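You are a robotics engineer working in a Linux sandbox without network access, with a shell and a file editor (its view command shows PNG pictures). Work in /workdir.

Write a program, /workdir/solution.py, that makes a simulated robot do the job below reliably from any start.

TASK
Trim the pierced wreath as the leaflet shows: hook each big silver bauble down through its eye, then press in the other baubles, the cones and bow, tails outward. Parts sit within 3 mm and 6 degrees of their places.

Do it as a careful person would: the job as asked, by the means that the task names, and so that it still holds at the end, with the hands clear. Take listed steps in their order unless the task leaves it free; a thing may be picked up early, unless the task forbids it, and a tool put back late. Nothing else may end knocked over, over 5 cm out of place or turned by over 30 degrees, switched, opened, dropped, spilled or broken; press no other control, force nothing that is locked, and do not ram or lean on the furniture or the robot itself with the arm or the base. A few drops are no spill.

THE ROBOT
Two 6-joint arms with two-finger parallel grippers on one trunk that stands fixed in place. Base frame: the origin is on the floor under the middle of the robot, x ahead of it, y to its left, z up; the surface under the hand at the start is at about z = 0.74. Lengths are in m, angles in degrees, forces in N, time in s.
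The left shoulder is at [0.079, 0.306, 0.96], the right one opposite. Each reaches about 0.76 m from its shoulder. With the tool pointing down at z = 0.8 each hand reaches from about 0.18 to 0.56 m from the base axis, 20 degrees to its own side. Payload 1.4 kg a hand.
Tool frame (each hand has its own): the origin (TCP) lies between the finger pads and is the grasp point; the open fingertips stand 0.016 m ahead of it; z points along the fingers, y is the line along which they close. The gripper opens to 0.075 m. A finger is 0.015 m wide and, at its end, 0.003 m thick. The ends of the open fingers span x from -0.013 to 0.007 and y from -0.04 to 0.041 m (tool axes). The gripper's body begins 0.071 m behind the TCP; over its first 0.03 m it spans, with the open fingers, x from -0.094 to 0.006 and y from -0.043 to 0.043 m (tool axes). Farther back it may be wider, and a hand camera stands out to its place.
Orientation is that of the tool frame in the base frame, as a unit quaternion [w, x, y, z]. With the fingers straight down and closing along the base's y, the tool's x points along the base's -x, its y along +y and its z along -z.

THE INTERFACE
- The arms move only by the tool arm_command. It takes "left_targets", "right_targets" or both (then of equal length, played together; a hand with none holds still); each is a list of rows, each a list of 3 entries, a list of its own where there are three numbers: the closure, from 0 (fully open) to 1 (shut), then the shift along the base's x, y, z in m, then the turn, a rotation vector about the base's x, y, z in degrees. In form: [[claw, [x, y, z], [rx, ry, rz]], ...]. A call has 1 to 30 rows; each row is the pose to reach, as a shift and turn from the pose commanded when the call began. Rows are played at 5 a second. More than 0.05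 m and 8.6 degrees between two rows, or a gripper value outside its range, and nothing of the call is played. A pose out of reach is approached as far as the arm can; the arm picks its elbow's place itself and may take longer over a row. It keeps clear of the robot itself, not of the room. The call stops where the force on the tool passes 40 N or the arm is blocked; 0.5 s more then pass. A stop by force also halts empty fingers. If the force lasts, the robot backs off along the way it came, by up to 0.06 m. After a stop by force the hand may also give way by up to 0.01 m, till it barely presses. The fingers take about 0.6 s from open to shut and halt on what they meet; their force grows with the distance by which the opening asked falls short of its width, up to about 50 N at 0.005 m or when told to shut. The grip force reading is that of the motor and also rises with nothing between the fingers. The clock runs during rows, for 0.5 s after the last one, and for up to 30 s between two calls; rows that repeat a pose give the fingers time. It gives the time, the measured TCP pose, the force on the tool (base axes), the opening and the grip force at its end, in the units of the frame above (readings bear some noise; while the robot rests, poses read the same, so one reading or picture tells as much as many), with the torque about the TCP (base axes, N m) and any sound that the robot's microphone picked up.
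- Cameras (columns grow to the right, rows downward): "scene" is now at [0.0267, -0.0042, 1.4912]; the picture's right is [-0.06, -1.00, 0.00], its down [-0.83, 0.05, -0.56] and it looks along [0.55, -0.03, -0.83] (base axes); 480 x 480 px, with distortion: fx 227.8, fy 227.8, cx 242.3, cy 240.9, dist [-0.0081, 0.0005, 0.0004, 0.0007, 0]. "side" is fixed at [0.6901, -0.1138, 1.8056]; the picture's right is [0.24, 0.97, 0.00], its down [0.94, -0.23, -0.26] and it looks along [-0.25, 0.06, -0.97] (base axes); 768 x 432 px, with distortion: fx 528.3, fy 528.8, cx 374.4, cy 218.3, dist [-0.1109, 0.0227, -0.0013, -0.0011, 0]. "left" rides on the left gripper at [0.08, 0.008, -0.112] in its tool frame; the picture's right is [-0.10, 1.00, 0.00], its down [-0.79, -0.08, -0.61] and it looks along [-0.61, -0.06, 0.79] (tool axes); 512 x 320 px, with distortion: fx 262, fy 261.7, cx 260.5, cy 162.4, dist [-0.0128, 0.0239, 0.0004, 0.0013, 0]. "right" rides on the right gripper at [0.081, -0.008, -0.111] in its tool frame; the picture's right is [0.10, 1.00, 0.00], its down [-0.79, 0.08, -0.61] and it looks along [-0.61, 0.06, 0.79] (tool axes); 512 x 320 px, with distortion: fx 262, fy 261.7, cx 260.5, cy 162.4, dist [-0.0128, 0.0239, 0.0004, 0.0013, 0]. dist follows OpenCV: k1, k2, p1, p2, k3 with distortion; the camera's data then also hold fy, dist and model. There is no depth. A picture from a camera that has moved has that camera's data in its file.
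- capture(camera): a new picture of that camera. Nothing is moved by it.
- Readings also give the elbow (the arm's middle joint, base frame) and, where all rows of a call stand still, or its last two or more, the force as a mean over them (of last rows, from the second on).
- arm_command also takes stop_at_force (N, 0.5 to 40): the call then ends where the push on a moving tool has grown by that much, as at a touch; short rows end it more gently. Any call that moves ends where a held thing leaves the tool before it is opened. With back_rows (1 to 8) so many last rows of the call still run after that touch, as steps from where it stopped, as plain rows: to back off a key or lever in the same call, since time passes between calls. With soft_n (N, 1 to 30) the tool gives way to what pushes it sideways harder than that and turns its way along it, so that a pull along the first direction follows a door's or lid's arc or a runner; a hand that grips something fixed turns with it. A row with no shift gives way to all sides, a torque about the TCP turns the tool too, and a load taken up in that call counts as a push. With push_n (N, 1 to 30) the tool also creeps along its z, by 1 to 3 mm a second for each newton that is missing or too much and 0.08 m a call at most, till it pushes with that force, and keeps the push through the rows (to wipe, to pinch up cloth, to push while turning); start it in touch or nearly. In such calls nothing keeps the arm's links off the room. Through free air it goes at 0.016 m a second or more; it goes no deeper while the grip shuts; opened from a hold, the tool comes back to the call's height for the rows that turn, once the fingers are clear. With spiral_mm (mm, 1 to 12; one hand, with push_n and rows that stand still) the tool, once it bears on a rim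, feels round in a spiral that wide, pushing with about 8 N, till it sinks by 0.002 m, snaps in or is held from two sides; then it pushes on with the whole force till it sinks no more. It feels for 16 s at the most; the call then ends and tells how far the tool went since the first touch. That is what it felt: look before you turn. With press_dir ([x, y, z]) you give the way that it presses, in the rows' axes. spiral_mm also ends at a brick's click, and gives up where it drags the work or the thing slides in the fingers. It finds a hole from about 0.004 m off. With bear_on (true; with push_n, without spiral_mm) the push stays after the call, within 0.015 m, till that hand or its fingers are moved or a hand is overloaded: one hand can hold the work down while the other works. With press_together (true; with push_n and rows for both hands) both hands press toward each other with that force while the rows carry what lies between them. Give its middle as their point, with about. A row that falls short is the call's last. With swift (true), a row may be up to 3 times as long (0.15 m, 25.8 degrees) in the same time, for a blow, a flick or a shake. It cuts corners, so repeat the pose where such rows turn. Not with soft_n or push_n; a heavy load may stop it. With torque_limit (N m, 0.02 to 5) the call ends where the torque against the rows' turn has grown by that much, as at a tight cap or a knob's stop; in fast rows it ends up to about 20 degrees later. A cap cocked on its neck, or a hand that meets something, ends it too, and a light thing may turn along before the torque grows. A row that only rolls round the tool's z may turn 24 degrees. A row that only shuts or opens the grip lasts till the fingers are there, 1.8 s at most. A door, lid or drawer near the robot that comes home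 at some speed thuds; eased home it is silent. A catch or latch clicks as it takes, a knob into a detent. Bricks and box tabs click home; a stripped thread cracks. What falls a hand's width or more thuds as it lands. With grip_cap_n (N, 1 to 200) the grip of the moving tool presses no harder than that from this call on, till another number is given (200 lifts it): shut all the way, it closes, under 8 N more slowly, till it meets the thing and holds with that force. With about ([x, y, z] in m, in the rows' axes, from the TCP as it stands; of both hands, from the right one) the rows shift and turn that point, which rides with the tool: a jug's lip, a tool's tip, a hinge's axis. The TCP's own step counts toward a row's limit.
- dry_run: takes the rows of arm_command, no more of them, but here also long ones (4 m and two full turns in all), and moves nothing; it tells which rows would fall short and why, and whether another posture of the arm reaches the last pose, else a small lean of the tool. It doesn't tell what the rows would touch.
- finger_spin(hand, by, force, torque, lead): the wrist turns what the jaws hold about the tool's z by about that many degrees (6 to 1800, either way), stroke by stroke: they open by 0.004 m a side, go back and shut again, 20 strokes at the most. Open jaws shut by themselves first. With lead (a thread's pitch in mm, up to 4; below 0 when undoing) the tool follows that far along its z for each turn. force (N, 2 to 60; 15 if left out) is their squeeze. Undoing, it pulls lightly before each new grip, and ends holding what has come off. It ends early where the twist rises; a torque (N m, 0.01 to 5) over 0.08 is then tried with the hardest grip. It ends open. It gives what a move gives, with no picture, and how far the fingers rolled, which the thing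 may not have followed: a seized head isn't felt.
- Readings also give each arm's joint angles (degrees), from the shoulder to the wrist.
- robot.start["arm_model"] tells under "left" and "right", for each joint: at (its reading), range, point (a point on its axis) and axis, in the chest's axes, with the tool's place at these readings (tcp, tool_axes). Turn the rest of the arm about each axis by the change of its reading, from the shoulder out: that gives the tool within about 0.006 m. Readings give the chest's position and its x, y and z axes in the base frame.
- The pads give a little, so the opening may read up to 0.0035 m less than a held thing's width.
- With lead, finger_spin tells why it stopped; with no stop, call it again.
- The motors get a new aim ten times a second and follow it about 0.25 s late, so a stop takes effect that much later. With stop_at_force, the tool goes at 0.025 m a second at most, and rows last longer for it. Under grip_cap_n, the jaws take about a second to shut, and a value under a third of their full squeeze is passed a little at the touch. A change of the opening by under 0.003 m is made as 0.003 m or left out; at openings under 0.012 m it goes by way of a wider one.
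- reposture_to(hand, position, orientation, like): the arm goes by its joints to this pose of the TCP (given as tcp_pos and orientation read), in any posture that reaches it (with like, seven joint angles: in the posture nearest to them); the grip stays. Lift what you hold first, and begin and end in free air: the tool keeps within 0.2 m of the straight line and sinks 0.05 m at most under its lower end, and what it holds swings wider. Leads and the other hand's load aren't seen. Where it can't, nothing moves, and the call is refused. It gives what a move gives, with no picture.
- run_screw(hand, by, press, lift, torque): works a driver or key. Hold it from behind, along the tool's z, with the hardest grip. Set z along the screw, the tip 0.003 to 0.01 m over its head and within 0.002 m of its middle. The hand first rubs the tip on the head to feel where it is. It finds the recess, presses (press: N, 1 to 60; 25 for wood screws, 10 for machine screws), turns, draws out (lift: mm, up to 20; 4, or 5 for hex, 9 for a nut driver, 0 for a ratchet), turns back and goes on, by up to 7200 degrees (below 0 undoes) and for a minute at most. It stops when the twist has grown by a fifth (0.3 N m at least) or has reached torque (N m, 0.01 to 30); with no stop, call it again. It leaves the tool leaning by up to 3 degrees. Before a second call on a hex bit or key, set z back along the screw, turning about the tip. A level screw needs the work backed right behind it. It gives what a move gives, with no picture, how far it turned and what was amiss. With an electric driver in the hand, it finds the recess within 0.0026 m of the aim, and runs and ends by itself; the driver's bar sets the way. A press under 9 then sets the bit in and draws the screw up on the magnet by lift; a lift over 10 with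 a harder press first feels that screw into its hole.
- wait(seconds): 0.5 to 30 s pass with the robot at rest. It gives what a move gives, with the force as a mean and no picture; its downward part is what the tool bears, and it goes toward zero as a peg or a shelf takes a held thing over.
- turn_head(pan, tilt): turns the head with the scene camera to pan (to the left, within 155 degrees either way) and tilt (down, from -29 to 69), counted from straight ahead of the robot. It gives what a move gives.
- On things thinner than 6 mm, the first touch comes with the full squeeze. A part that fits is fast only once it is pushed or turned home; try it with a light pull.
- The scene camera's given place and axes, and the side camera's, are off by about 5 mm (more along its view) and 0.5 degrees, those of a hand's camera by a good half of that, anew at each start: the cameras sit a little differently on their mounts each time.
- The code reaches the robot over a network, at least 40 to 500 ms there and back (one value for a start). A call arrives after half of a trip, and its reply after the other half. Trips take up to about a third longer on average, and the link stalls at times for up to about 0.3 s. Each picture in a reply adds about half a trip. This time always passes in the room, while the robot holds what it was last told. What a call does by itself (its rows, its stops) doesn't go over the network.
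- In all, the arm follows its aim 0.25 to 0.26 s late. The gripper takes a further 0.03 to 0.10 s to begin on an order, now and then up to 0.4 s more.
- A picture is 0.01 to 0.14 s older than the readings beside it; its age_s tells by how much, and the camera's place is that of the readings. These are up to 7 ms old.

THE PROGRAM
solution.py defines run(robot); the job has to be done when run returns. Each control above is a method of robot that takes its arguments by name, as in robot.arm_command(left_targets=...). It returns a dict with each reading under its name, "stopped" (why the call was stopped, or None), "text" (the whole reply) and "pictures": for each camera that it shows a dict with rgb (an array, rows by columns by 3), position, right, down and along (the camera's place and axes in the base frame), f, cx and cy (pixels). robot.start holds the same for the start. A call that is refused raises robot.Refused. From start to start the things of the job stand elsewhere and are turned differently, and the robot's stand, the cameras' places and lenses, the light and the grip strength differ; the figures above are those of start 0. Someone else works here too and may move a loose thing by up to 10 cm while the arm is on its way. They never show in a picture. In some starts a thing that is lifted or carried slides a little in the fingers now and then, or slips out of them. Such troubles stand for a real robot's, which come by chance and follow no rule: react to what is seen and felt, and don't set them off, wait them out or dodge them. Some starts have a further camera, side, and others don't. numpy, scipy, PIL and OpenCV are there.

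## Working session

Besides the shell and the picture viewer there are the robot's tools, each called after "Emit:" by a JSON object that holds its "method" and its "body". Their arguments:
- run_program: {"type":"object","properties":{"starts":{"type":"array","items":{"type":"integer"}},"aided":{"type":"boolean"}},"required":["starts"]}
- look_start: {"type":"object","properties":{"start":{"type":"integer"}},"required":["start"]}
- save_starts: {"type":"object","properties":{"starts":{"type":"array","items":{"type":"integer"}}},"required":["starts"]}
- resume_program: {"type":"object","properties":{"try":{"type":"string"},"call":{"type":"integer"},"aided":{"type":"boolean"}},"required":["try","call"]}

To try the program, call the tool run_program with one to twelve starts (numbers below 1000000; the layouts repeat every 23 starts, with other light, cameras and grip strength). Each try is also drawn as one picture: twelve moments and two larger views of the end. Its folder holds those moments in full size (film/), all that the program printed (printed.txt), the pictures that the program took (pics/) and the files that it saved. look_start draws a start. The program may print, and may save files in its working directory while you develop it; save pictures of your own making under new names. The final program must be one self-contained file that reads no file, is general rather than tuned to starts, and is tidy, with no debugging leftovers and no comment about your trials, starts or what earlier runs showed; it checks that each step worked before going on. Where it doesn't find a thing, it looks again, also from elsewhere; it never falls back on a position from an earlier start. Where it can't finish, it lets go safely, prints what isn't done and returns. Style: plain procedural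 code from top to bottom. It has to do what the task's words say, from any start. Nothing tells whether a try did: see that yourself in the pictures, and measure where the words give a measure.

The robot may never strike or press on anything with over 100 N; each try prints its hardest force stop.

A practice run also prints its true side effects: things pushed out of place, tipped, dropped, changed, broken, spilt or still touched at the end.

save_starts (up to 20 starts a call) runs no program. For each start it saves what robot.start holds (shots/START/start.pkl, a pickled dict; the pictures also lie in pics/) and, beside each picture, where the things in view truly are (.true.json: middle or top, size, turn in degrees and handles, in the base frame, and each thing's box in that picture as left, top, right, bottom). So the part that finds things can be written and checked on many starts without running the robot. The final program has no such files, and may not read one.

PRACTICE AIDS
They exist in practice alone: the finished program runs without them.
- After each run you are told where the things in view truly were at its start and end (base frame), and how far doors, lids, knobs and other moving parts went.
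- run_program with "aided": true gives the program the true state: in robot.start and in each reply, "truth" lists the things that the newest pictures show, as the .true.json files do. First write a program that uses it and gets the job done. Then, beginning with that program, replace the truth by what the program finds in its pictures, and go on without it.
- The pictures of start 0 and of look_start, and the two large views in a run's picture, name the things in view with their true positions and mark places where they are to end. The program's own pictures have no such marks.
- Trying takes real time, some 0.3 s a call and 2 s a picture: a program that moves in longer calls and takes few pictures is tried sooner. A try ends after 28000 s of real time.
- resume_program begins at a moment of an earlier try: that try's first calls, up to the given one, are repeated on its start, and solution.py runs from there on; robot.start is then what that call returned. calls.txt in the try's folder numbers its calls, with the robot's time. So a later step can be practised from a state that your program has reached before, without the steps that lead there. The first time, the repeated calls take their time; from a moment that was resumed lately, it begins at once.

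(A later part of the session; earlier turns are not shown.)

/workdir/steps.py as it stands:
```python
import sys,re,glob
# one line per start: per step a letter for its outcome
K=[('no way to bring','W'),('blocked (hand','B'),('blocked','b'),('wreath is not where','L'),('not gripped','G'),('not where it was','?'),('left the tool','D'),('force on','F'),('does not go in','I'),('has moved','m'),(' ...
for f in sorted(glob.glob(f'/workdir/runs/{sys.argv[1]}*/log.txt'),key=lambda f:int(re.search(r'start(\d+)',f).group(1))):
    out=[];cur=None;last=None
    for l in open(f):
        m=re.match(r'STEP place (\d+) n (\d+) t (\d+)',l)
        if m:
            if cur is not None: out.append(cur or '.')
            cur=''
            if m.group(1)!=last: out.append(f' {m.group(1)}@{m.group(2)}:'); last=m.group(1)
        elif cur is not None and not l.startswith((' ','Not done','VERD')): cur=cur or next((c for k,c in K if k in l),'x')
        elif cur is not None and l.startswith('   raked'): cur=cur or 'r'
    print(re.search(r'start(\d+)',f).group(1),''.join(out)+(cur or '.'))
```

Emit:
{"method": "run_program", "body": {"starts": [47,48,49,50,51,52,53,54,55,56,57,58], "aided": true}}

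```text
start 47: the program ran to its end; ended at 4036 s after 1790 calls; force stops 0; side effects: none; picture: runs/053_start47/film.png
truly, at the start (base frame, m): pierced wreath middle [0.467, 0.087, 0.756], turned -90.0 degrees; big eyed bauble middle [0.365, 0.398, 0.786], turned -148.0 degrees; big eyed bauble middle [0.44, 0.399, 0.786], turned -148.0 degrees; big eyed bauble middle [0.515, 0.401, 0.786], turned -148.0 degrees; beaded wreath hook middle [0.263, 0.188, 0.744], turned 53.0 degrees; capless red bauble middle [0.392, -0.299, 0.759], turned 92.0 degrees; capless gold bauble middle [0.677, -0.237, 0.758], turned -15.0 degrees; beaded wreath hook middle [0.302, 0.304, 0.744], turned 29.0 degrees; capless red bauble middle [0.475, -0.116, 0.764], turned 87.0 degrees; capless gold bauble middle [0.392, -0.238, 0.782], turned -90.0 degrees; beaded wreath hook middle [0.617, 0.364, 0.744], turned 111.0 degrees; capless red bauble middle [0.285, -0.315, 0.758], turned 83.0 degrees; capless gold bauble middle [0.559, -0.315, 0.758], turned -61.0 degrees; stemmed pine cone middle [0.342, -0.127, 0.777], turned 101.0 degrees; stemmed pine cone middle [0.461, -0.31, 0.753], turned 90.0 degrees; velvet bow middle [0.56, -0.202, 0.77], turned -90.0 degrees
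truly, at the end (base frame, m): pierced wreath middle [0.468, 0.089, 0.756], turned -89.0 degrees; big eyed bauble middle [0.42, 0.189, 0.788], turned 110.0 degrees; big eyed bauble middle [0.424, -0.013, 0.788], turned 73.0 degrees; big eyed bauble middle [0.579, 0.085, 0.788], turned -179.0 degrees; beaded wreath hook middle [0.459, -0.017, 0.77], turned -91.0 degrees; capless red bauble middle [0.376, 0.024, 0.784], turned 153.0 degrees; capless gold bauble middle [0.49, 0.199, 0.784], turned -56.0 degrees; beaded wreath hook middle [0.455, 0.204, 0.77], turned -89.0 degrees; capless red bauble middle [0.561, 0.026, 0.784], turned 170.0 degrees; capless gold bauble middle [0.494, -0.02, 0.784], turned 139.0 degrees; beaded wreath hook middle [0.584, 0.12, 0.769], turned -86.0 degrees; capless red bauble middle [0.374, 0.149, 0.784], turned -131.0 degrees; capless gold bauble middle [0.56, 0.152, 0.784], turned -131.0 degrees; stemmed pine cone middle [0.531, -0.003, 0.78], turned 69.0 degrees; stemmed pine cone middle [0.529, 0.182, 0.78], turned 133.0 degrees; velvet bow middle [0.34, 0.086, 0.772], turned -89.0 degrees
t 4035 unfilled [] steps [2, 2, 2, 9, 4, 18, 4, 2, 1, 1, 2, 2, 1, 5, 2]
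bad []

start 48: the program ran to its end; ended at 4421 s after 1779 calls; force stops 0; side effects: none; picture: runs/053_start48/film.png
truly, at the start (base frame, m): pierced wreath middle [0.417, -0.063, 0.756], turned -90.0 degrees; big eyed bauble middle [0.329, 0.244, 0.786], turned -149.0 degrees; big eyed bauble middle [0.404, 0.245, 0.786], turned -149.0 degrees; big eyed bauble middle [0.479, 0.245, 0.786], turned -149.0 degrees; beaded wreath hook middle [0.215, 0.219, 0.744], turned 114.0 degrees; capless red bauble middle [0.389, -0.444, 0.758], turned 159.0 degrees; capless gold bauble middle [0.589, -0.364, 0.758], turned -10.0 degrees; beaded wreath hook middle [0.233, 0.128, 0.744], turned -101.0 degrees; capless red bauble middle [0.235, -0.436, 0.758], turned -31.0 degrees; capless gold bauble middle [0.212, -0.322, 0.758], turned -157.0 degrees; beaded wreath hook middle [0.221, 0.0, 0.744], turned 33.0 degrees; capless red bauble middle [0.404, -0.316, 0.782], turned -90.0 degrees; capless gold bauble middle [0.305, -0.448, 0.758], turned 69.0 degrees; stemmed pine cone middle [0.482, -0.267, 0.753], turned 85.0 degrees; stemmed pine cone middle [0.604, -0.301, 0.753], turned 13.0 degrees; velvet bow middle [0.535, -0.5, 0.754], turned 10.0 degrees
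truly, at the end (base frame, m): pierced wreath middle [0.416, -0.063, 0.756], turned -89.0 degrees; big eyed bauble middle [0.372, -0.165, 0.788], turned 72.0 degrees; big eyed bauble middle [0.369, 0.037, 0.788], turned 105.0 degrees; big eyed bauble middle [0.527, -0.068, 0.788], turned -176.0 degrees; beaded wreath hook middle [0.407, -0.169, 0.769], turned -89.0 degrees; capless red bauble middle [0.322, -0.002, 0.784], turned 11.0 degrees; capless gold bauble middle [0.442, -0.172, 0.784], turned -55.0 degrees; beaded wreath hook middle [0.015, 0.199, 0.05], turned 30.0 degrees; capless red bauble middle [0.324, -0.127, 0.784], turned -108.0 degrees; capless gold bauble middle [0.439, 0.046, 0.784], turned -158.0 degrees; beaded wreath hook middle [0.404, 0.052, 0.769], turned -89.0 degrees; capless red bauble middle [0.509, -0.127, 0.784], turned -172.0 degrees; capless gold bauble middle [0.509, 0.0, 0.784], turned -138.0 degrees; stemmed pine cone middle [0.479, -0.156, 0.78], turned 29.0 degrees; stemmed pine cone middle [0.478, 0.03, 0.78], turned -84.0 degrees; velvet bow middle [0.289, -0.065, 0.772], turned -89.0 degrees
t 4420 unfilled [5] steps [2, 2, 3, 14, 6, 44, 1, 2, 2, 1, 1, 1, 5, 2, 3]
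bad [(1, 'silver', [-0.0, 0.0, 0.0], 117, 85)]

start 49: the program ran to its end; ended at 5011 s after 2157 calls; force stops 1, the hardest at 40 N; side effects: none; picture: runs/053_start49/film.png
truly, at the start (base frame, m): pierced wreath middle [0.53, 0.004, 0.756], turned -2.0 degrees; big eyed bauble middle [0.396, 0.31, 0.786], turned -149.0 degrees; big eyed bauble middle [0.471, 0.31, 0.786], turned -149.0 degrees; big eyed bauble middle [0.546, 0.31, 0.786], turned -149.0 degrees; beaded wreath hook middle [0.338, 0.222, 0.744], turned 32.0 degrees; capless red bauble middle [0.38, -0.266, 0.782], turned -90.0 degrees; capless gold bauble middle [0.38, -0.338, 0.782], turned -90.0 degrees; beaded wreath hook middle [0.322, 0.115, 0.744], turned -25.0 degrees; capless red bauble middle [0.503, -0.469, 0.758], turned 110.0 degrees; capless gold bauble middle [0.624, -0.488, 0.758], turned 84.0 degrees; beaded wreath hook middle [0.652, 0.234, 0.744], turned 62.0 degrees; capless red bauble middle [0.445, -0.166, 0.758], turned 35.0 degrees; capless gold bauble middle [0.733, -0.242, 0.763], turned 66.0 degrees; stemmed pine cone middle [0.346, -0.205, 0.753], turned -76.0 degrees; stemmed pine cone middle [0.723, -0.284, 0.753], turned 93.0 degrees; velvet bow middle [0.374, -0.447, 0.754], turned -24.0 degrees
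truly, at the end (base frame, m): pierced wreath middle [0.516, 0.004, 0.756], turned 3.0 degrees; big eyed bauble middle [0.418, -0.047, 0.788], turned -157.0 degrees; big eyed bauble middle [0.516, 0.115, 0.788], turned -84.0 degrees; big eyed bauble middle [0.62, -0.036, 0.788], turned 162.0 degrees; beaded wreath hook middle [0.482, 0.119, 0.77], turned 5.0 degrees; capless red bauble middle [0.584, -0.085, 0.784], turned 24.0 degrees; capless gold bauble middle [0.406, 0.022, 0.784], turned 53.0 degrees; beaded wreath hook middle [0.401, -0.013, 0.77], turned 2.0 degrees; capless red bauble middle [0.459, -0.092, 0.784], turned -134.0 degrees; capless gold bauble middle [0.449, 0.094, 0.784], turned 20.0 degrees; beaded wreath hook middle [0.619, -0.008, 0.771], turned 57.0 degrees; capless red bauble middle [0.575, 0.099, 0.784], turned 123.0 degrees; capless gold bauble middle [0.624, 0.034, 0.784], turned 60.0 degrees; stemmed pine cone middle [0.589, -0.176, 0.753], turned 116.0 degrees; stemmed pine cone middle [0.606, 0.071, 0.781], turned 125.0 degrees; velvet bow middle [0.374, -0.447, 0.754], turned -24.0 degrees
TIME UP
t 5011 unfilled [3, 12, 13, 14] steps [4, 2, 2, 36, 3, 7, 1, 1, 6, 3, 1, 5, 16, 8, 0]
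bad []

start 50: the program ran to its end; ended at 3388 s after 1576 calls; force stops 0; side effects: none; picture: runs/053_start50/film.png
truly, at the start (base frame, m): pierced wreath middle [0.417, 0.037, 0.756], turned -90.0 degrees; big eyed bauble middle [0.303, 0.377, 0.786], turned -151.0 degrees; big eyed bauble middle [0.378, 0.374, 0.786], turned -151.0 degrees; big eyed bauble middle [0.453, 0.372, 0.786], turned -151.0 degrees; beaded wreath hook middle [0.212, 0.228, 0.744], turned 61.0 degrees; capless red bauble middle [0.28, -0.217, 0.782], turned -90.0 degrees; capless gold bauble middle [0.28, -0.289, 0.782], turned -90.0 degrees; beaded wreath hook middle [0.229, 0.351, 0.744], turned 22.0 degrees; capless red bauble middle [0.301, -0.363, 0.758], turned -34.0 degrees; capless gold bauble middle [0.418, -0.367, 0.758], turned -162.0 degrees; beaded wreath hook middle [0.342, 0.244, 0.744], turned 90.0 degrees; capless red bauble middle [0.404, -0.217, 0.782], turned -90.0 degrees; capless gold bauble middle [0.404, -0.289, 0.782], turned -90.0 degrees; stemmed pine cone middle [0.487, -0.16, 0.753], turned 96.0 degrees; stemmed pine cone middle [0.643, -0.206, 0.753], turned -169.0 degrees; velvet bow middle [0.614, -0.336, 0.754], turned -70.0 degrees
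truly, at the end (base frame, m): pierced wreath middle [0.418, 0.037, 0.756], turned -91.0 degrees; big eyed bauble middle [0.373, 0.138, 0.788], turned 107.0 degrees; big eyed bauble middle [0.371, -0.064, 0.788], turned 71.0 degrees; big eyed bauble middle [0.528, 0.03, 0.788], turned -179.0 degrees; beaded wreath hook middle [0.408, 0.153, 0.77], turned -89.0 degrees; capless red bauble middle [0.324, -0.025, 0.784], turned 141.0 degrees; capless gold bauble middle [0.443, 0.146, 0.784], turned -130.0 degrees; beaded wreath hook middle [0.535, 0.064, 0.77], turned -90.0 degrees; capless red bauble middle [0.325, 0.1, 0.784], turned -152.0 degrees; capless gold bauble middle [0.512, 0.098, 0.784], turned -152.0 degrees; beaded wreath hook middle [0.406, -0.068, 0.77], turned -90.0 degrees; capless red bauble middle [0.509, -0.028, 0.784], turned 80.0 degrees; capless gold bauble middle [0.441, -0.073, 0.784], turned -39.0 degrees; stemmed pine cone middle [0.478, -0.057, 0.78], turned 58.0 degrees; stemmed pine cone middle [0.482, 0.128, 0.78], turned -52.0 degrees; velvet bow middle [0.29, 0.038, 0.772], turned -91.0 degrees
t 3387 unfilled [] steps [2, 2, 4, 4, 4, 14, 1, 1, 3, 1, 1, 2, 2, 3, 6]
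bad []

start 51: the program ran to its end; ended at 2439 s after 1180 calls; force stops 0; side effects: none; picture: runs/053_start51/film.png
truly, at the start (base frame, m): pierced wreath middle [0.467, -0.063, 0.756], turned -90.0 degrees; big eyed bauble middle [0.346, 0.26, 0.786], turned -149.0 degrees; big eyed bauble middle [0.421, 0.26, 0.786], turned -149.0 degrees; big eyed bauble middle [0.496, 0.26, 0.786], turned -149.0 degrees; beaded wreath hook middle [0.269, 0.231, 0.744], turned 88.0 degrees; capless red bauble middle [0.37, -0.219, 0.762], turned 112.0 degrees; capless gold bauble middle [0.274, -0.365, 0.758], turned 92.0 degrees; beaded wreath hook middle [0.485, 0.132, 0.744], turned 9.0 degrees; capless red bauble middle [0.392, -0.317, 0.782], turned -90.0 degrees; capless gold bauble middle [0.392, -0.389, 0.782], turned -90.0 degrees; beaded wreath hook middle [0.371, 0.338, 0.744], turned 117.0 degrees; capless red bauble middle [0.611, -0.264, 0.758], turned 174.0 degrees; capless gold bauble middle [0.353, -0.46, 0.758], turned -151.0 degrees; stemmed pine cone middle [0.525, -0.495, 0.753], turned -53.0 degrees; stemmed pine cone middle [0.659, -0.412, 0.753], turned 0.0 degrees; velvet bow middle [0.56, -0.353, 0.77], turned -90.0 degrees
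truly, at the end (base frame, m): pierced wreath middle [0.466, -0.063, 0.756], turned -90.0 degrees; big eyed bauble middle [0.421, 0.038, 0.788], turned 109.0 degrees; big eyed bauble middle [0.42, -0.165, 0.788], turned 65.0 degrees; big eyed bauble middle [0.577, -0.069, 0.788], turned -178.0 degrees; beaded wreath hook middle [0.455, 0.053, 0.769], turned -90.0 degrees; capless red bauble middle [0.374, -0.126, 0.784], turned 40.0 degrees; capless gold bauble middle [0.49, 0.046, 0.784], turned -131.0 degrees; beaded wreath hook middle [0.456, -0.168, 0.769], turned -90.0 degrees; capless red bauble middle [0.373, 0.0, 0.784], turned -54.0 degrees; capless gold bauble middle [0.491, -0.172, 0.784], turned 65.0 degrees; beaded wreath hook middle [0.583, -0.034, 0.77], turned -87.0 degrees; capless red bauble middle [0.558, -0.127, 0.784], turned -148.0 degrees; capless gold bauble middle [0.56, -0.001, 0.784], turned -170.0 degrees; stemmed pine cone middle [0.53, 0.029, 0.78], turned -70.0 degrees; stemmed pine cone middle [0.528, -0.156, 0.78], turned 45.0 degrees; velvet bow middle [0.339, -0.063, 0.772], turned -91.0 degrees
t 2438 unfilled [] steps [2, 2, 2, 4, 4, 6, 2, 2, 1, 1, 2, 1, 3, 3, 2]
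bad [(0, 'silver', [1.0, -0.0, 0.0], 117, 84)]

start 52: the program ran to its end; ended at 5016 s after 2532 calls; force stops 1, the hardest at 40 N; side effects: none; picture: runs/053_start52/film.png
truly, at the start (base frame, m): pierced wreath middle [0.5, 0.079, 0.756], turned -91.0 degrees; big eyed bauble middle [0.376, 0.426, 0.786], turned -150.0 degrees; big eyed bauble middle [0.451, 0.425, 0.786], turned -150.0 degrees; big eyed bauble middle [0.526, 0.425, 0.786], turned -150.0 degrees; beaded wreath hook middle [0.482, 0.29, 0.744], turned 57.0 degrees; capless red bauble middle [0.321, -0.199, 0.758], turned 100.0 degrees; capless gold bauble middle [0.389, -0.328, 0.758], turned 160.0 degrees; beaded wreath hook middle [0.77, 0.396, 0.744], turned -135.0 degrees; capless red bauble middle [0.442, -0.167, 0.782], turned -90.0 degrees; capless gold bauble middle [0.442, -0.239, 0.782], turned -90.0 degrees; beaded wreath hook middle [0.35, 0.288, 0.744], turned 124.0 degrees; capless red bauble middle [0.449, -0.321, 0.758], turned -179.0 degrees; capless gold bauble middle [0.504, -0.239, 0.782], turned -90.0 degrees; stemmed pine cone middle [0.571, -0.327, 0.753], turned 108.0 degrees; stemmed pine cone middle [0.548, -0.103, 0.753], turned 0.0 degrees; velvet bow middle [0.725, -0.179, 0.754], turned -27.0 degrees
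truly, at the end (base frame, m): pierced wreath middle [0.485, 0.061, 0.756], turned -98.0 degrees; big eyed bauble middle [0.453, 0.167, 0.788], turned 100.0 degrees; big eyed bauble middle [0.426, -0.033, 0.789], turned 63.0 degrees; big eyed bauble middle [0.594, 0.04, 0.788], turned 170.0 degrees; beaded wreath hook middle [0.46, -0.042, 0.77], turned -103.0 degrees; capless red bauble middle [0.384, 0.012, 0.784], turned 133.0 degrees; capless gold bauble middle [0.585, 0.11, 0.784], turned -143.0 degrees; beaded wreath hook middle [0.604, 0.074, 0.77], turned -94.0 degrees; capless red bauble middle [0.567, -0.015, 0.784], turned -166.0 degrees; capless gold bauble middle [0.524, 0.166, 0.784], turned -30.0 degrees; beaded wreath hook middle [0.49, 0.177, 0.77], turned -98.0 degrees; capless red bauble middle [0.401, 0.136, 0.784], turned -176.0 degrees; capless gold bauble middle [0.493, -0.05, 0.784], turned -93.0 degrees; stemmed pine cone middle [0.56, 0.144, 0.78], turned 114.0 degrees; stemmed pine cone middle [0.533, -0.04, 0.78], turned -163.0 degrees; velvet bow middle [0.741, -0.174, 0.758], turned -40.0 degrees
TIME UP
t 5016 unfilled [14] steps [2, 2, 3, 15, 4, 34, 1, 1, 1, 1, 2, 3, 15, 3, 4]
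bad [(2, 'silver', [0.0, 1.0, 0.0], 115, 86), (3, 'hook', [0.0, 0.0, 1.0], 0, 85)]

start 53: the program ran to its end; ended at 2730 s after 1351 calls; force stops 0; side effects: none; picture: runs/053_start53/film.png
truly, at the start (base frame, m): pierced wreath middle [0.467, -0.063, 0.756], turned -90.0 degrees; big eyed bauble middle [0.348, 0.285, 0.786], turned -151.0 degrees; big eyed bauble middle [0.423, 0.283, 0.786], turned -151.0 degrees; big eyed bauble middle [0.498, 0.281, 0.786], turned -151.0 degrees; beaded wreath hook middle [0.278, 0.158, 0.744], turned -163.0 degrees; capless red bauble middle [0.275, -0.333, 0.758], turned -96.0 degrees; capless gold bauble middle [0.33, -0.389, 0.782], turned -90.0 degrees; beaded wreath hook middle [0.266, -0.022, 0.744], turned -179.0 degrees; capless red bauble middle [0.368, -0.215, 0.764], turned 77.0 degrees; capless gold bauble middle [0.476, -0.476, 0.758], turned -5.0 degrees; beaded wreath hook middle [0.59, 0.168, 0.744], turned 81.0 degrees; capless red bauble middle [0.592, -0.461, 0.758], turned -45.0 degrees; capless gold bauble middle [0.272, -0.458, 0.758], turned 166.0 degrees; stemmed pine cone middle [0.375, -0.486, 0.753], turned 125.0 degrees; stemmed pine cone middle [0.657, -0.372, 0.753], turned 60.0 degrees; velvet bow middle [0.56, -0.353, 0.77], turned -90.0 degrees
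truly, at the end (base frame, m): pierced wreath middle [0.461, -0.064, 0.756], turned -89.0 degrees; big eyed bauble middle [0.413, 0.036, 0.788], turned 110.0 degrees; big eyed bauble middle [0.418, -0.167, 0.788], turned 73.0 degrees; big eyed bauble middle [0.571, -0.068, 0.788], turned -175.0 degrees; beaded wreath hook middle [0.576, -0.033, 0.77], turned -86.0 degrees; capless red bauble middle [0.369, -0.129, 0.784], turned 127.0 degrees; capless gold bauble middle [0.487, -0.173, 0.784], turned -37.0 degrees; beaded wreath hook middle [0.452, -0.17, 0.769], turned -88.0 degrees; capless red bauble middle [0.554, -0.126, 0.784], turned 52.0 degrees; capless gold bauble middle [0.482, 0.046, 0.784], turned -79.0 degrees; beaded wreath hook middle [0.447, 0.051, 0.77], turned -89.0 degrees; capless red bauble middle [0.366, -0.004, 0.784], turned -98.0 degrees; capless gold bauble middle [0.552, 0.0, 0.784], turned -135.0 degrees; stemmed pine cone middle [0.522, 0.03, 0.78], turned 132.0 degrees; stemmed pine cone middle [0.525, -0.156, 0.78], turned 113.0 degrees; velvet bow middle [0.333, -0.067, 0.772], turned -90.0 degrees
t 2730 unfilled [] steps [2, 2, 3, 3, 4, 8, 2, 2, 3, 1, 1, 2, 3, 4, 3]
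bad []

start 54: the program ran to its end; ended at 5029 s after 2195 calls; force stops 0; side effects: none; picture: runs/053_start54/film.png
truly, at the start (base frame, m): pierced wreath middle [0.517, 0.037, 0.756], turned -90.0 degrees; big eyed bauble middle [0.396, 0.36, 0.786], turned -149.0 degrees; big eyed bauble middle [0.471, 0.36, 0.786], turned -149.0 degrees; big eyed bauble middle [0.546, 0.36, 0.786], turned -149.0 degrees; beaded wreath hook middle [0.674, 0.254, 0.744], turned -96.0 degrees; capless red bauble middle [0.38, -0.216, 0.782], turned -90.0 degrees; capless gold bauble middle [0.379, -0.348, 0.76], turned 40.0 degrees; beaded wreath hook middle [0.357, 0.241, 0.744], turned 67.0 degrees; capless red bauble middle [0.689, -0.247, 0.758], turned 93.0 degrees; capless gold bauble middle [0.442, -0.288, 0.782], turned -90.0 degrees; beaded wreath hook middle [0.332, 0.327, 0.744], turned -23.0 degrees; capless red bauble middle [0.529, -0.358, 0.758], turned -163.0 degrees; capless gold bauble middle [0.452, -0.379, 0.758], turned -91.0 degrees; stemmed pine cone middle [0.605, -0.165, 0.753], turned -104.0 degrees; stemmed pine cone middle [0.644, -0.395, 0.753], turned 145.0 degrees; velvet bow middle [0.61, -0.252, 0.77], turned -90.0 degrees
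truly, at the end (base frame, m): pierced wreath middle [0.567, 0.033, 0.756], turned -124.0 degrees; big eyed bauble middle [0.596, 0.104, 0.791], turned 146.0 degrees; big eyed bauble middle [0.466, -0.057, 0.793], turned 166.0 degrees; big eyed bauble middle [0.656, -0.034, 0.788], turned 144.0 degrees; beaded wreath hook middle [0.622, 0.136, 0.77], turned -121.0 degrees; capless red bauble middle [0.455, 0.032, 0.784], turned -44.0 degrees; capless gold bauble middle [0.647, 0.11, 0.784], turned -146.0 degrees; beaded wreath hook middle [0.498, -0.045, 0.77], turned -96.0 degrees; capless red bauble middle [0.607, -0.072, 0.784], turned 127.0 degrees; capless gold bauble middle [0.526, -0.072, 0.784], turned 122.0 degrees; beaded wreath hook middle [0.68, -0.008, 0.77], turned -122.0 degrees; capless red bauble middle [0.524, 0.136, 0.784], turned 165.0 degrees; capless gold bauble middle [0.679, 0.033, 0.784], turned -155.0 degrees; stemmed pine cone middle [0.566, -0.079, 0.78], turned 92.0 degrees; stemmed pine cone middle [0.671, 0.074, 0.781], turned 60.0 degrees; velvet bow middle [0.553, 0.028, 0.758], turned -149.0 degrees
TIME UP
t 5029 unfilled [12, 13, 14] steps [2, 2, 4, 6, 4, 9, 2, 1, 1, 1, 2, 2, 16, 19, 6]
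bad [(0, 'silver', [21.0, 25.0, 5.0], 125, -141), (1, 'silver', [-37.0, -14.0, 3.0], 98, 161), (2, 'silver', [0.0, 0.0, 0.0], 116, 86), (3, 'hook', [-2.0, -3.0, 1.0], 0, 118)]

start 55: the program ran to its end; ended at 2416 s after 1170 calls; force stops 0; side effects: none; picture: runs/053_start55/film.png
truly, at the start (base frame, m): pierced wreath middle [0.417, 0.087, 0.756], turned -90.0 degrees; big eyed bauble middle [0.28, 0.414, 0.786], turned -141.0 degrees; big eyed bauble middle [0.354, 0.424, 0.786], turned -141.0 degrees; big eyed bauble middle [0.429, 0.434, 0.786], turned -141.0 degrees; beaded wreath hook middle [0.268, 0.269, 0.744], turned -84.0 degrees; capless red bauble middle [0.228, -0.13, 0.758], turned 89.0 degrees; capless gold bauble middle [0.274, -0.344, 0.758], turned -150.0 degrees; beaded wreath hook middle [0.433, 0.311, 0.744], turned 92.0 degrees; capless red bauble middle [0.342, -0.166, 0.782], turned -90.0 degrees; capless gold bauble middle [0.371, -0.305, 0.758], turned 82.0 degrees; beaded wreath hook middle [0.632, 0.469, 0.744], turned 173.0 degrees; capless red bauble middle [0.527, -0.313, 0.758], turned 41.0 degrees; capless gold bauble middle [0.598, -0.238, 0.758], turned -87.0 degrees; stemmed pine cone middle [0.469, -0.117, 0.753], turned -101.0 degrees; stemmed pine cone middle [0.305, -0.115, 0.753], turned -96.0 degrees; velvet bow middle [0.51, -0.203, 0.77], turned -90.0 degrees
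truly, at the end (base frame, m): pierced wreath middle [0.416, 0.087, 0.756], turned -89.0 degrees; big eyed bauble middle [0.371, -0.015, 0.788], turned 67.0 degrees; big eyed bauble middle [0.369, 0.188, 0.788], turned 109.0 degrees; big eyed bauble middle [0.527, 0.082, 0.788], turned -179.0 degrees; capless red bauble middle [0.323, 0.024, 0.784], turned 171.0 degrees; capless gold bauble middle [0.508, 0.15, 0.784], turned -135.0 degrees; beaded wreath hook middle [0.404, 0.203, 0.769], turned -89.0 degrees; capless red bauble middle [0.508, 0.024, 0.784], turned -173.0 degrees; capless gold bauble middle [0.439, 0.197, 0.784], turned -111.0 degrees; beaded wreath hook middle [0.532, 0.116, 0.769], turned -91.0 degrees; capless red bauble middle [0.322, 0.149, 0.784], turned -140.0 degrees; capless gold bauble middle [0.441, -0.022, 0.784], turned -14.0 degrees; stemmed pine cone middle [0.478, -0.005, 0.78], turned -30.0 degrees; stemmed pine cone middle [0.478, 0.18, 0.78], turned 173.0 degrees; velvet bow middle [0.288, 0.086, 0.772], turned -90.0 degrees; short fir bough middle [0.355, -0.554, 0.757], turned 0.0 degrees
t 2416 unfilled [] steps [3, 2, 2, 3, 5, 6, 1, 2, 1, 1, 1, 1, 3, 3, 2]
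bad [(0, 'silver', [1.0, -1.0, 0.0], 117, 85)]

start 56: the program ran to its end; ended at 2551 s after 1168 calls; force stops 0; side effects: none; picture: runs/053_start56/film.png
truly, at the start (base frame, m): pierced wreath middle [0.417, -0.063, 0.756], turned -90.0 degrees; big eyed bauble middle [0.296, 0.26, 0.786], turned -149.0 degrees; big eyed bauble middle [0.371, 0.26, 0.786], turned -149.0 degrees; big eyed bauble middle [0.446, 0.26, 0.786], turned -149.0 degrees; beaded wreath hook middle [0.546, 0.141, 0.744], turned -157.0 degrees; capless red bauble middle [0.33, -0.448, 0.758], turned 75.0 degrees; capless gold bauble middle [0.275, -0.185, 0.758], turned -66.0 degrees; beaded wreath hook middle [0.248, 0.147, 0.744], turned 88.0 degrees; capless red bauble middle [0.342, -0.316, 0.782], turned -90.0 degrees; capless gold bauble middle [0.342, -0.388, 0.782], turned -90.0 degrees; beaded wreath hook middle [0.416, 0.325, 0.744], turned -105.0 degrees; capless red bauble middle [0.404, -0.316, 0.782], turned -90.0 degrees; capless gold bauble middle [0.61, -0.351, 0.758], turned 12.0 degrees; stemmed pine cone middle [0.521, -0.471, 0.753], turned -102.0 degrees; stemmed pine cone middle [0.432, -0.488, 0.753], turned 72.0 degrees; velvet bow middle [0.51, -0.352, 0.77], turned -90.0 degrees
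truly, at the end (base frame, m): pierced wreath middle [0.414, -0.061, 0.756], turned -90.0 degrees; big eyed bauble middle [0.368, 0.04, 0.789], turned 109.0 degrees; big eyed bauble middle [0.369, -0.163, 0.788], turned 71.0 degrees; big eyed bauble middle [0.525, -0.067, 0.788], turned 170.0 degrees; beaded wreath hook middle [0.403, 0.055, 0.769], turned -90.0 degrees; capless red bauble middle [0.321, 0.001, 0.784], turned -108.0 degrees; capless gold bauble middle [0.439, -0.17, 0.784], turned 150.0 degrees; beaded wreath hook middle [0.404, -0.166, 0.77], turned -89.0 degrees; capless red bauble middle [0.322, -0.124, 0.784], turned 50.0 degrees; capless gold bauble middle [0.507, 0.001, 0.784], turned -172.0 degrees; beaded wreath hook middle [0.531, -0.033, 0.77], turned -91.0 degrees; capless red bauble middle [0.506, -0.125, 0.784], turned 171.0 degrees; capless gold bauble middle [0.438, 0.048, 0.784], turned -67.0 degrees; stemmed pine cone middle [0.477, -0.154, 0.78], turned 151.0 degrees; stemmed pine cone middle [0.477, 0.031, 0.78], turned -150.0 degrees; velvet bow middle [0.287, -0.061, 0.772], turned -91.0 degrees
t 2551 unfilled [] steps [3, 2, 2, 5, 3, 5, 1, 1, 1, 1, 1, 1, 3, 3, 2]
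bad [(2, 'silver', [0.0, 0.0, 0.0], 114, 78)]

start 57: the program ran to its end; ended at 3344 s after 1630 calls; force stops 0; side effects: none; picture: runs/053_start57/film.png
truly, at the start (base frame, m): pierced wreath middle [0.514, 0.002, 0.756], turned -88.0 degrees; big eyed bauble middle [0.384, 0.325, 0.786], turned -147.0 degrees; big eyed bauble middle [0.459, 0.328, 0.786], turned -147.0 degrees; big eyed bauble middle [0.534, 0.33, 0.786], turned -147.0 degrees; beaded wreath hook middle [0.353, 0.197, 0.744], turned -92.0 degrees; capless red bauble middle [0.376, -0.253, 0.782], turned -89.0 degrees; capless gold bauble middle [0.366, -0.415, 0.758], turned 109.0 degrees; beaded wreath hook middle [0.425, 0.187, 0.744], turned -168.0 degrees; capless red bauble middle [0.756, -0.25, 0.758], turned -175.0 degrees; capless gold bauble middle [0.462, -0.423, 0.758], turned -12.0 degrees; beaded wreath hook middle [0.742, 0.335, 0.744], turned -61.0 degrees; capless red bauble middle [0.661, -0.379, 0.758], turned -2.0 degrees; capless gold bauble middle [0.501, -0.324, 0.782], turned -89.0 degrees; stemmed pine cone middle [0.541, -0.432, 0.753], turned 102.0 degrees; stemmed pine cone middle [0.741, -0.303, 0.753], turned -45.0 degrees; velvet bow middle [0.606, -0.287, 0.77], turned -89.0 degrees
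truly, at the end (base frame, m): pierced wreath middle [0.515, 0.004, 0.756], turned -89.0 degrees; big eyed bauble middle [0.468, 0.104, 0.788], turned 110.0 degrees; big eyed bauble middle [0.471, -0.098, 0.788], turned 76.0 degrees; big eyed bauble middle [0.625, 0.0, 0.788], turned -176.0 degrees; beaded wreath hook middle [0.502, 0.119, 0.769], turned -89.0 degrees; capless red bauble middle [0.423, -0.06, 0.784], turned 112.0 degrees; capless gold bauble middle [0.607, 0.067, 0.784], turned -160.0 degrees; beaded wreath hook middle [0.506, -0.102, 0.769], turned -89.0 degrees; capless red bauble middle [0.607, -0.059, 0.784], turned -147.0 degrees; capless gold bauble middle [0.537, 0.113, 0.784], turned -87.0 degrees; beaded wreath hook middle [0.631, 0.034, 0.77], turned -87.0 degrees; capless red bauble middle [0.421, 0.065, 0.784], turned -177.0 degrees; capless gold bauble middle [0.541, -0.105, 0.784], turned -38.0 degrees; stemmed pine cone middle [0.576, 0.097, 0.78], turned 120.0 degrees; stemmed pine cone middle [0.578, -0.089, 0.78], turned -125.0 degrees; velvet bow middle [0.387, 0.002, 0.772], turned -89.0 degrees
t 3344 unfilled [] steps [3, 2, 2, 3, 4, 23, 3, 1, 1, 2, 1, 2, 3, 2, 3]
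bad []

start 58: the program ran to its end; ended at 5015 s after 2034 calls; force stops 0; side effects: none; picture: runs/053_start58/film.png
truly, at the start (base frame, m): pierced wreath middle [0.417, 0.037, 0.756], turned -90.0 degrees; big eyed bauble middle [0.296, 0.36, 0.786], turned -149.0 degrees; big eyed bauble middle [0.371, 0.36, 0.786], turned -149.0 degrees; big eyed bauble middle [0.446, 0.36, 0.786], turned -149.0 degrees; beaded wreath hook middle [0.419, 0.23, 0.744], turned -65.0 degrees; capless red bauble middle [0.253, -0.208, 0.782], turned -86.0 degrees; capless gold bauble middle [0.232, -0.409, 0.758], turned 75.0 degrees; beaded wreath hook middle [0.236, 0.257, 0.744], turned 0.0 degrees; capless red bauble middle [0.375, -0.352, 0.758], turned 87.0 degrees; capless gold bauble middle [0.319, -0.276, 0.782], turned -86.0 degrees; beaded wreath hook middle [0.557, 0.301, 0.744], turned 46.0 degrees; capless red bauble middle [0.377, -0.2, 0.782], turned -86.0 degrees; capless gold bauble middle [0.7, -0.288, 0.758], turned 33.0 degrees; stemmed pine cone middle [0.563, -0.345, 0.753], turned 3.0 degrees; stemmed pine cone middle [0.686, -0.233, 0.753], turned 53.0 degrees; velvet bow middle [0.484, -0.229, 0.77], turned -86.0 degrees
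truly, at the end (base frame, m): pierced wreath middle [0.452, 0.046, 0.756], turned -99.0 degrees; big eyed bauble middle [0.424, 0.152, 0.789], turned 102.0 degrees; big eyed bauble middle [0.391, -0.047, 0.789], turned 61.0 degrees; big eyed bauble middle [0.558, 0.022, 0.789], turned -179.0 degrees; beaded wreath hook middle [0.424, -0.057, 0.771], turned -105.0 degrees; capless red bauble middle [0.35, -0.001, 0.786], turned 114.0 degrees; capless gold bauble middle [0.554, 0.091, 0.784], turned 3.0 degrees; beaded wreath hook middle [0.459, 0.163, 0.772], turned -87.0 degrees; capless red bauble middle [0.371, 0.122, 0.786], turned -133.0 degrees; capless gold bauble middle [0.458, -0.066, 0.784], turned -45.0 degrees; beaded wreath hook middle [0.572, 0.048, 0.77], turned -139.0 degrees; capless red bauble middle [0.532, -0.033, 0.784], turned 101.0 degrees; capless gold bauble middle [0.494, 0.149, 0.786], turned -133.0 degrees; stemmed pine cone middle [0.529, 0.126, 0.78], turned -70.0 degrees; stemmed pine cone middle [0.498, -0.057, 0.78], turned 146.0 degrees; velvet bow middle [0.327, 0.069, 0.774], turned -111.0 degrees
TIME UP
t 5014 unfilled [2, 4] steps [2, 2, 36, 3, 4, 11, 1, 1, 1, 1, 1, 1, 3, 3, 2]
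bad [(0, 'silver', [0.0, -0.0, 1.0], 109, 89), (1, 'silver', [-1.0, -1.0, 1.0], 106, 92), (3, 'hook', [1.0, -1.0, 2.0], 0, 84), (5, 'hook', [-0.0, -8.0, 1.0], 0, 50), (7, 'red', [0.0, -1.0, 2.0], 0, 87), (8, 'red', [-1.0, -0.0, 2.0], 0, -160), (10, 'gold', [-1.0, -1.0, 2.0], 0, -160), (14, 'bow', [-0.0, -3.0, 2.0], 0, 78)]
```

```bash
cd /workdir && python3 steps.py 053
```

```text
47  0@148:.. 1@189:.. 2@223:.. 3@279:......... 4@564:.... 5@685:Gr....D.Lx..... 6@1126:.x.. 7@1232:L. 8@1309:. 9@1348:. 10@1394:.. 11@1479:L. 12@1539:. 13@1586:.. 14@1716:..
48  0@133:.. 1@174:.. 2@223:... 3@318:D.?D.?D.?I.... 4@544:... 5@660:xxxxxxxxx 6@1112:. 7@1163:.. 8@1217:.. 9@1273:. 10@1321:. 11@1354:. 12@1392:..LI. 13@1511:.. 14@1580:... 5@1681:xx
49  0@138:.L.. 1@246:.. 2@296:x. 3@347:mr...?mmxm.x..xx 4@706:.x. 5@805:r?...L. 3@953:xWxLmxxxxxxx?.mxFL?? 6@1199:. 7@1240:. 8@1278:LxI... 9@1421:r.. 10@1509:. 11@1563:xx..x 12@1686:m.L.L??x..lIIII. 13@2062:L.
50  0@133:.. 1@168:.. 2@216:.. 3@260:.... 4@369:.... 5@480:...........L.. 6@937:. 7@979:. 8@1018:x.. 9@1096:. 10@1153:. 11@1196:l. 12@1251:.. 13@1318:.L. 14@1391:GrGr.. 2@1542:..
51  0@134:.. 1@175:.. 2@211:.. 3@251:.... 4@348:..x. 5@446:...... 6@605:.. 7@675:.. 8@726:. 9@772:. 10@811:.. 11@888:. 12@932:... 13@1027:.I. 14@1119:..
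52  0@219:.. 1@271:.. 2@349:... 3@430:.G?r?..L....... 4@811:.... 5@938:rxrr?...L?Bb.BBbLB?Bb.BBL.L?B.BL.. 6@1730:. 7@1773:. 8@1818:. 9@1859:. 10@1916:l. 11@1981:L.. 12@2077:r.LLBLF.?bD.DL. 13@2393:.L. 14@2458:Gr?.
53  0@139:.. 1@188:.. 2@223:... 3@305:... 4@381:.... 5@492:.x...... 6@685:.. 7@771:.. 8@839:IL. 9@906:. 10@954:. 11@997:l. 12@1052:... 13@1162:.IL. 14@1263:L..
54  0@159:.. 1@209:.. 2@243:x... 3@320:r..... 4@495:.... 5@606:.x.x.L... 6@840:.. 7@914:. 8@961:. 9@1003:. 10@1055:L. 11@1098:L. 12@1140:..xDL.lI.L.LI.L. 13@1570:x.?.LI.?xx 14@1976:LIIIIx
55  0@142:... 1@229:.. 2@262:.. 3@303:... 4@378:r.... 5@504:r...L. 6@656:. 7@704:.. 8@761:. 9@803:. 10@851:. 11@892:. 12@928:.I. 13@1021:.L. 14@1093:..
56  0@146:.. 1@188:.. 2@237:.. 3@292:mr... 4@394:... 5@472:..... 6@620:. 7@663:. 8@707:. 9@744:. 10@788:. 11@859:. 12@911:... 13@1013:.L. 14@1087:.. 0@1157:.
57  0@168:... 1@243:.. 2@281:.. 3@323:... 4@397:.... 5@506:r?r?rrrrxI..x..mmL.. 6@1041:r.. 7@1150:x 8@1192:. 9@1231:L. 10@1298:. 11@1342:l. 12@1397:... 13@1482:.. 14@1544:l..
58  0@157:.. 1@194:.. 2@227:.. 3@276:... 4@347:.... 5@452:........... 6@767:. 7@823:. 8@867:. 9@903:. 10@961:. 11@1009:. 12@1052:.L. 13@1144:.L. 14@1212:.. 2@1272:..L.L.L.Lx.l..L.Lm....Lxx.Lxx.....
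```

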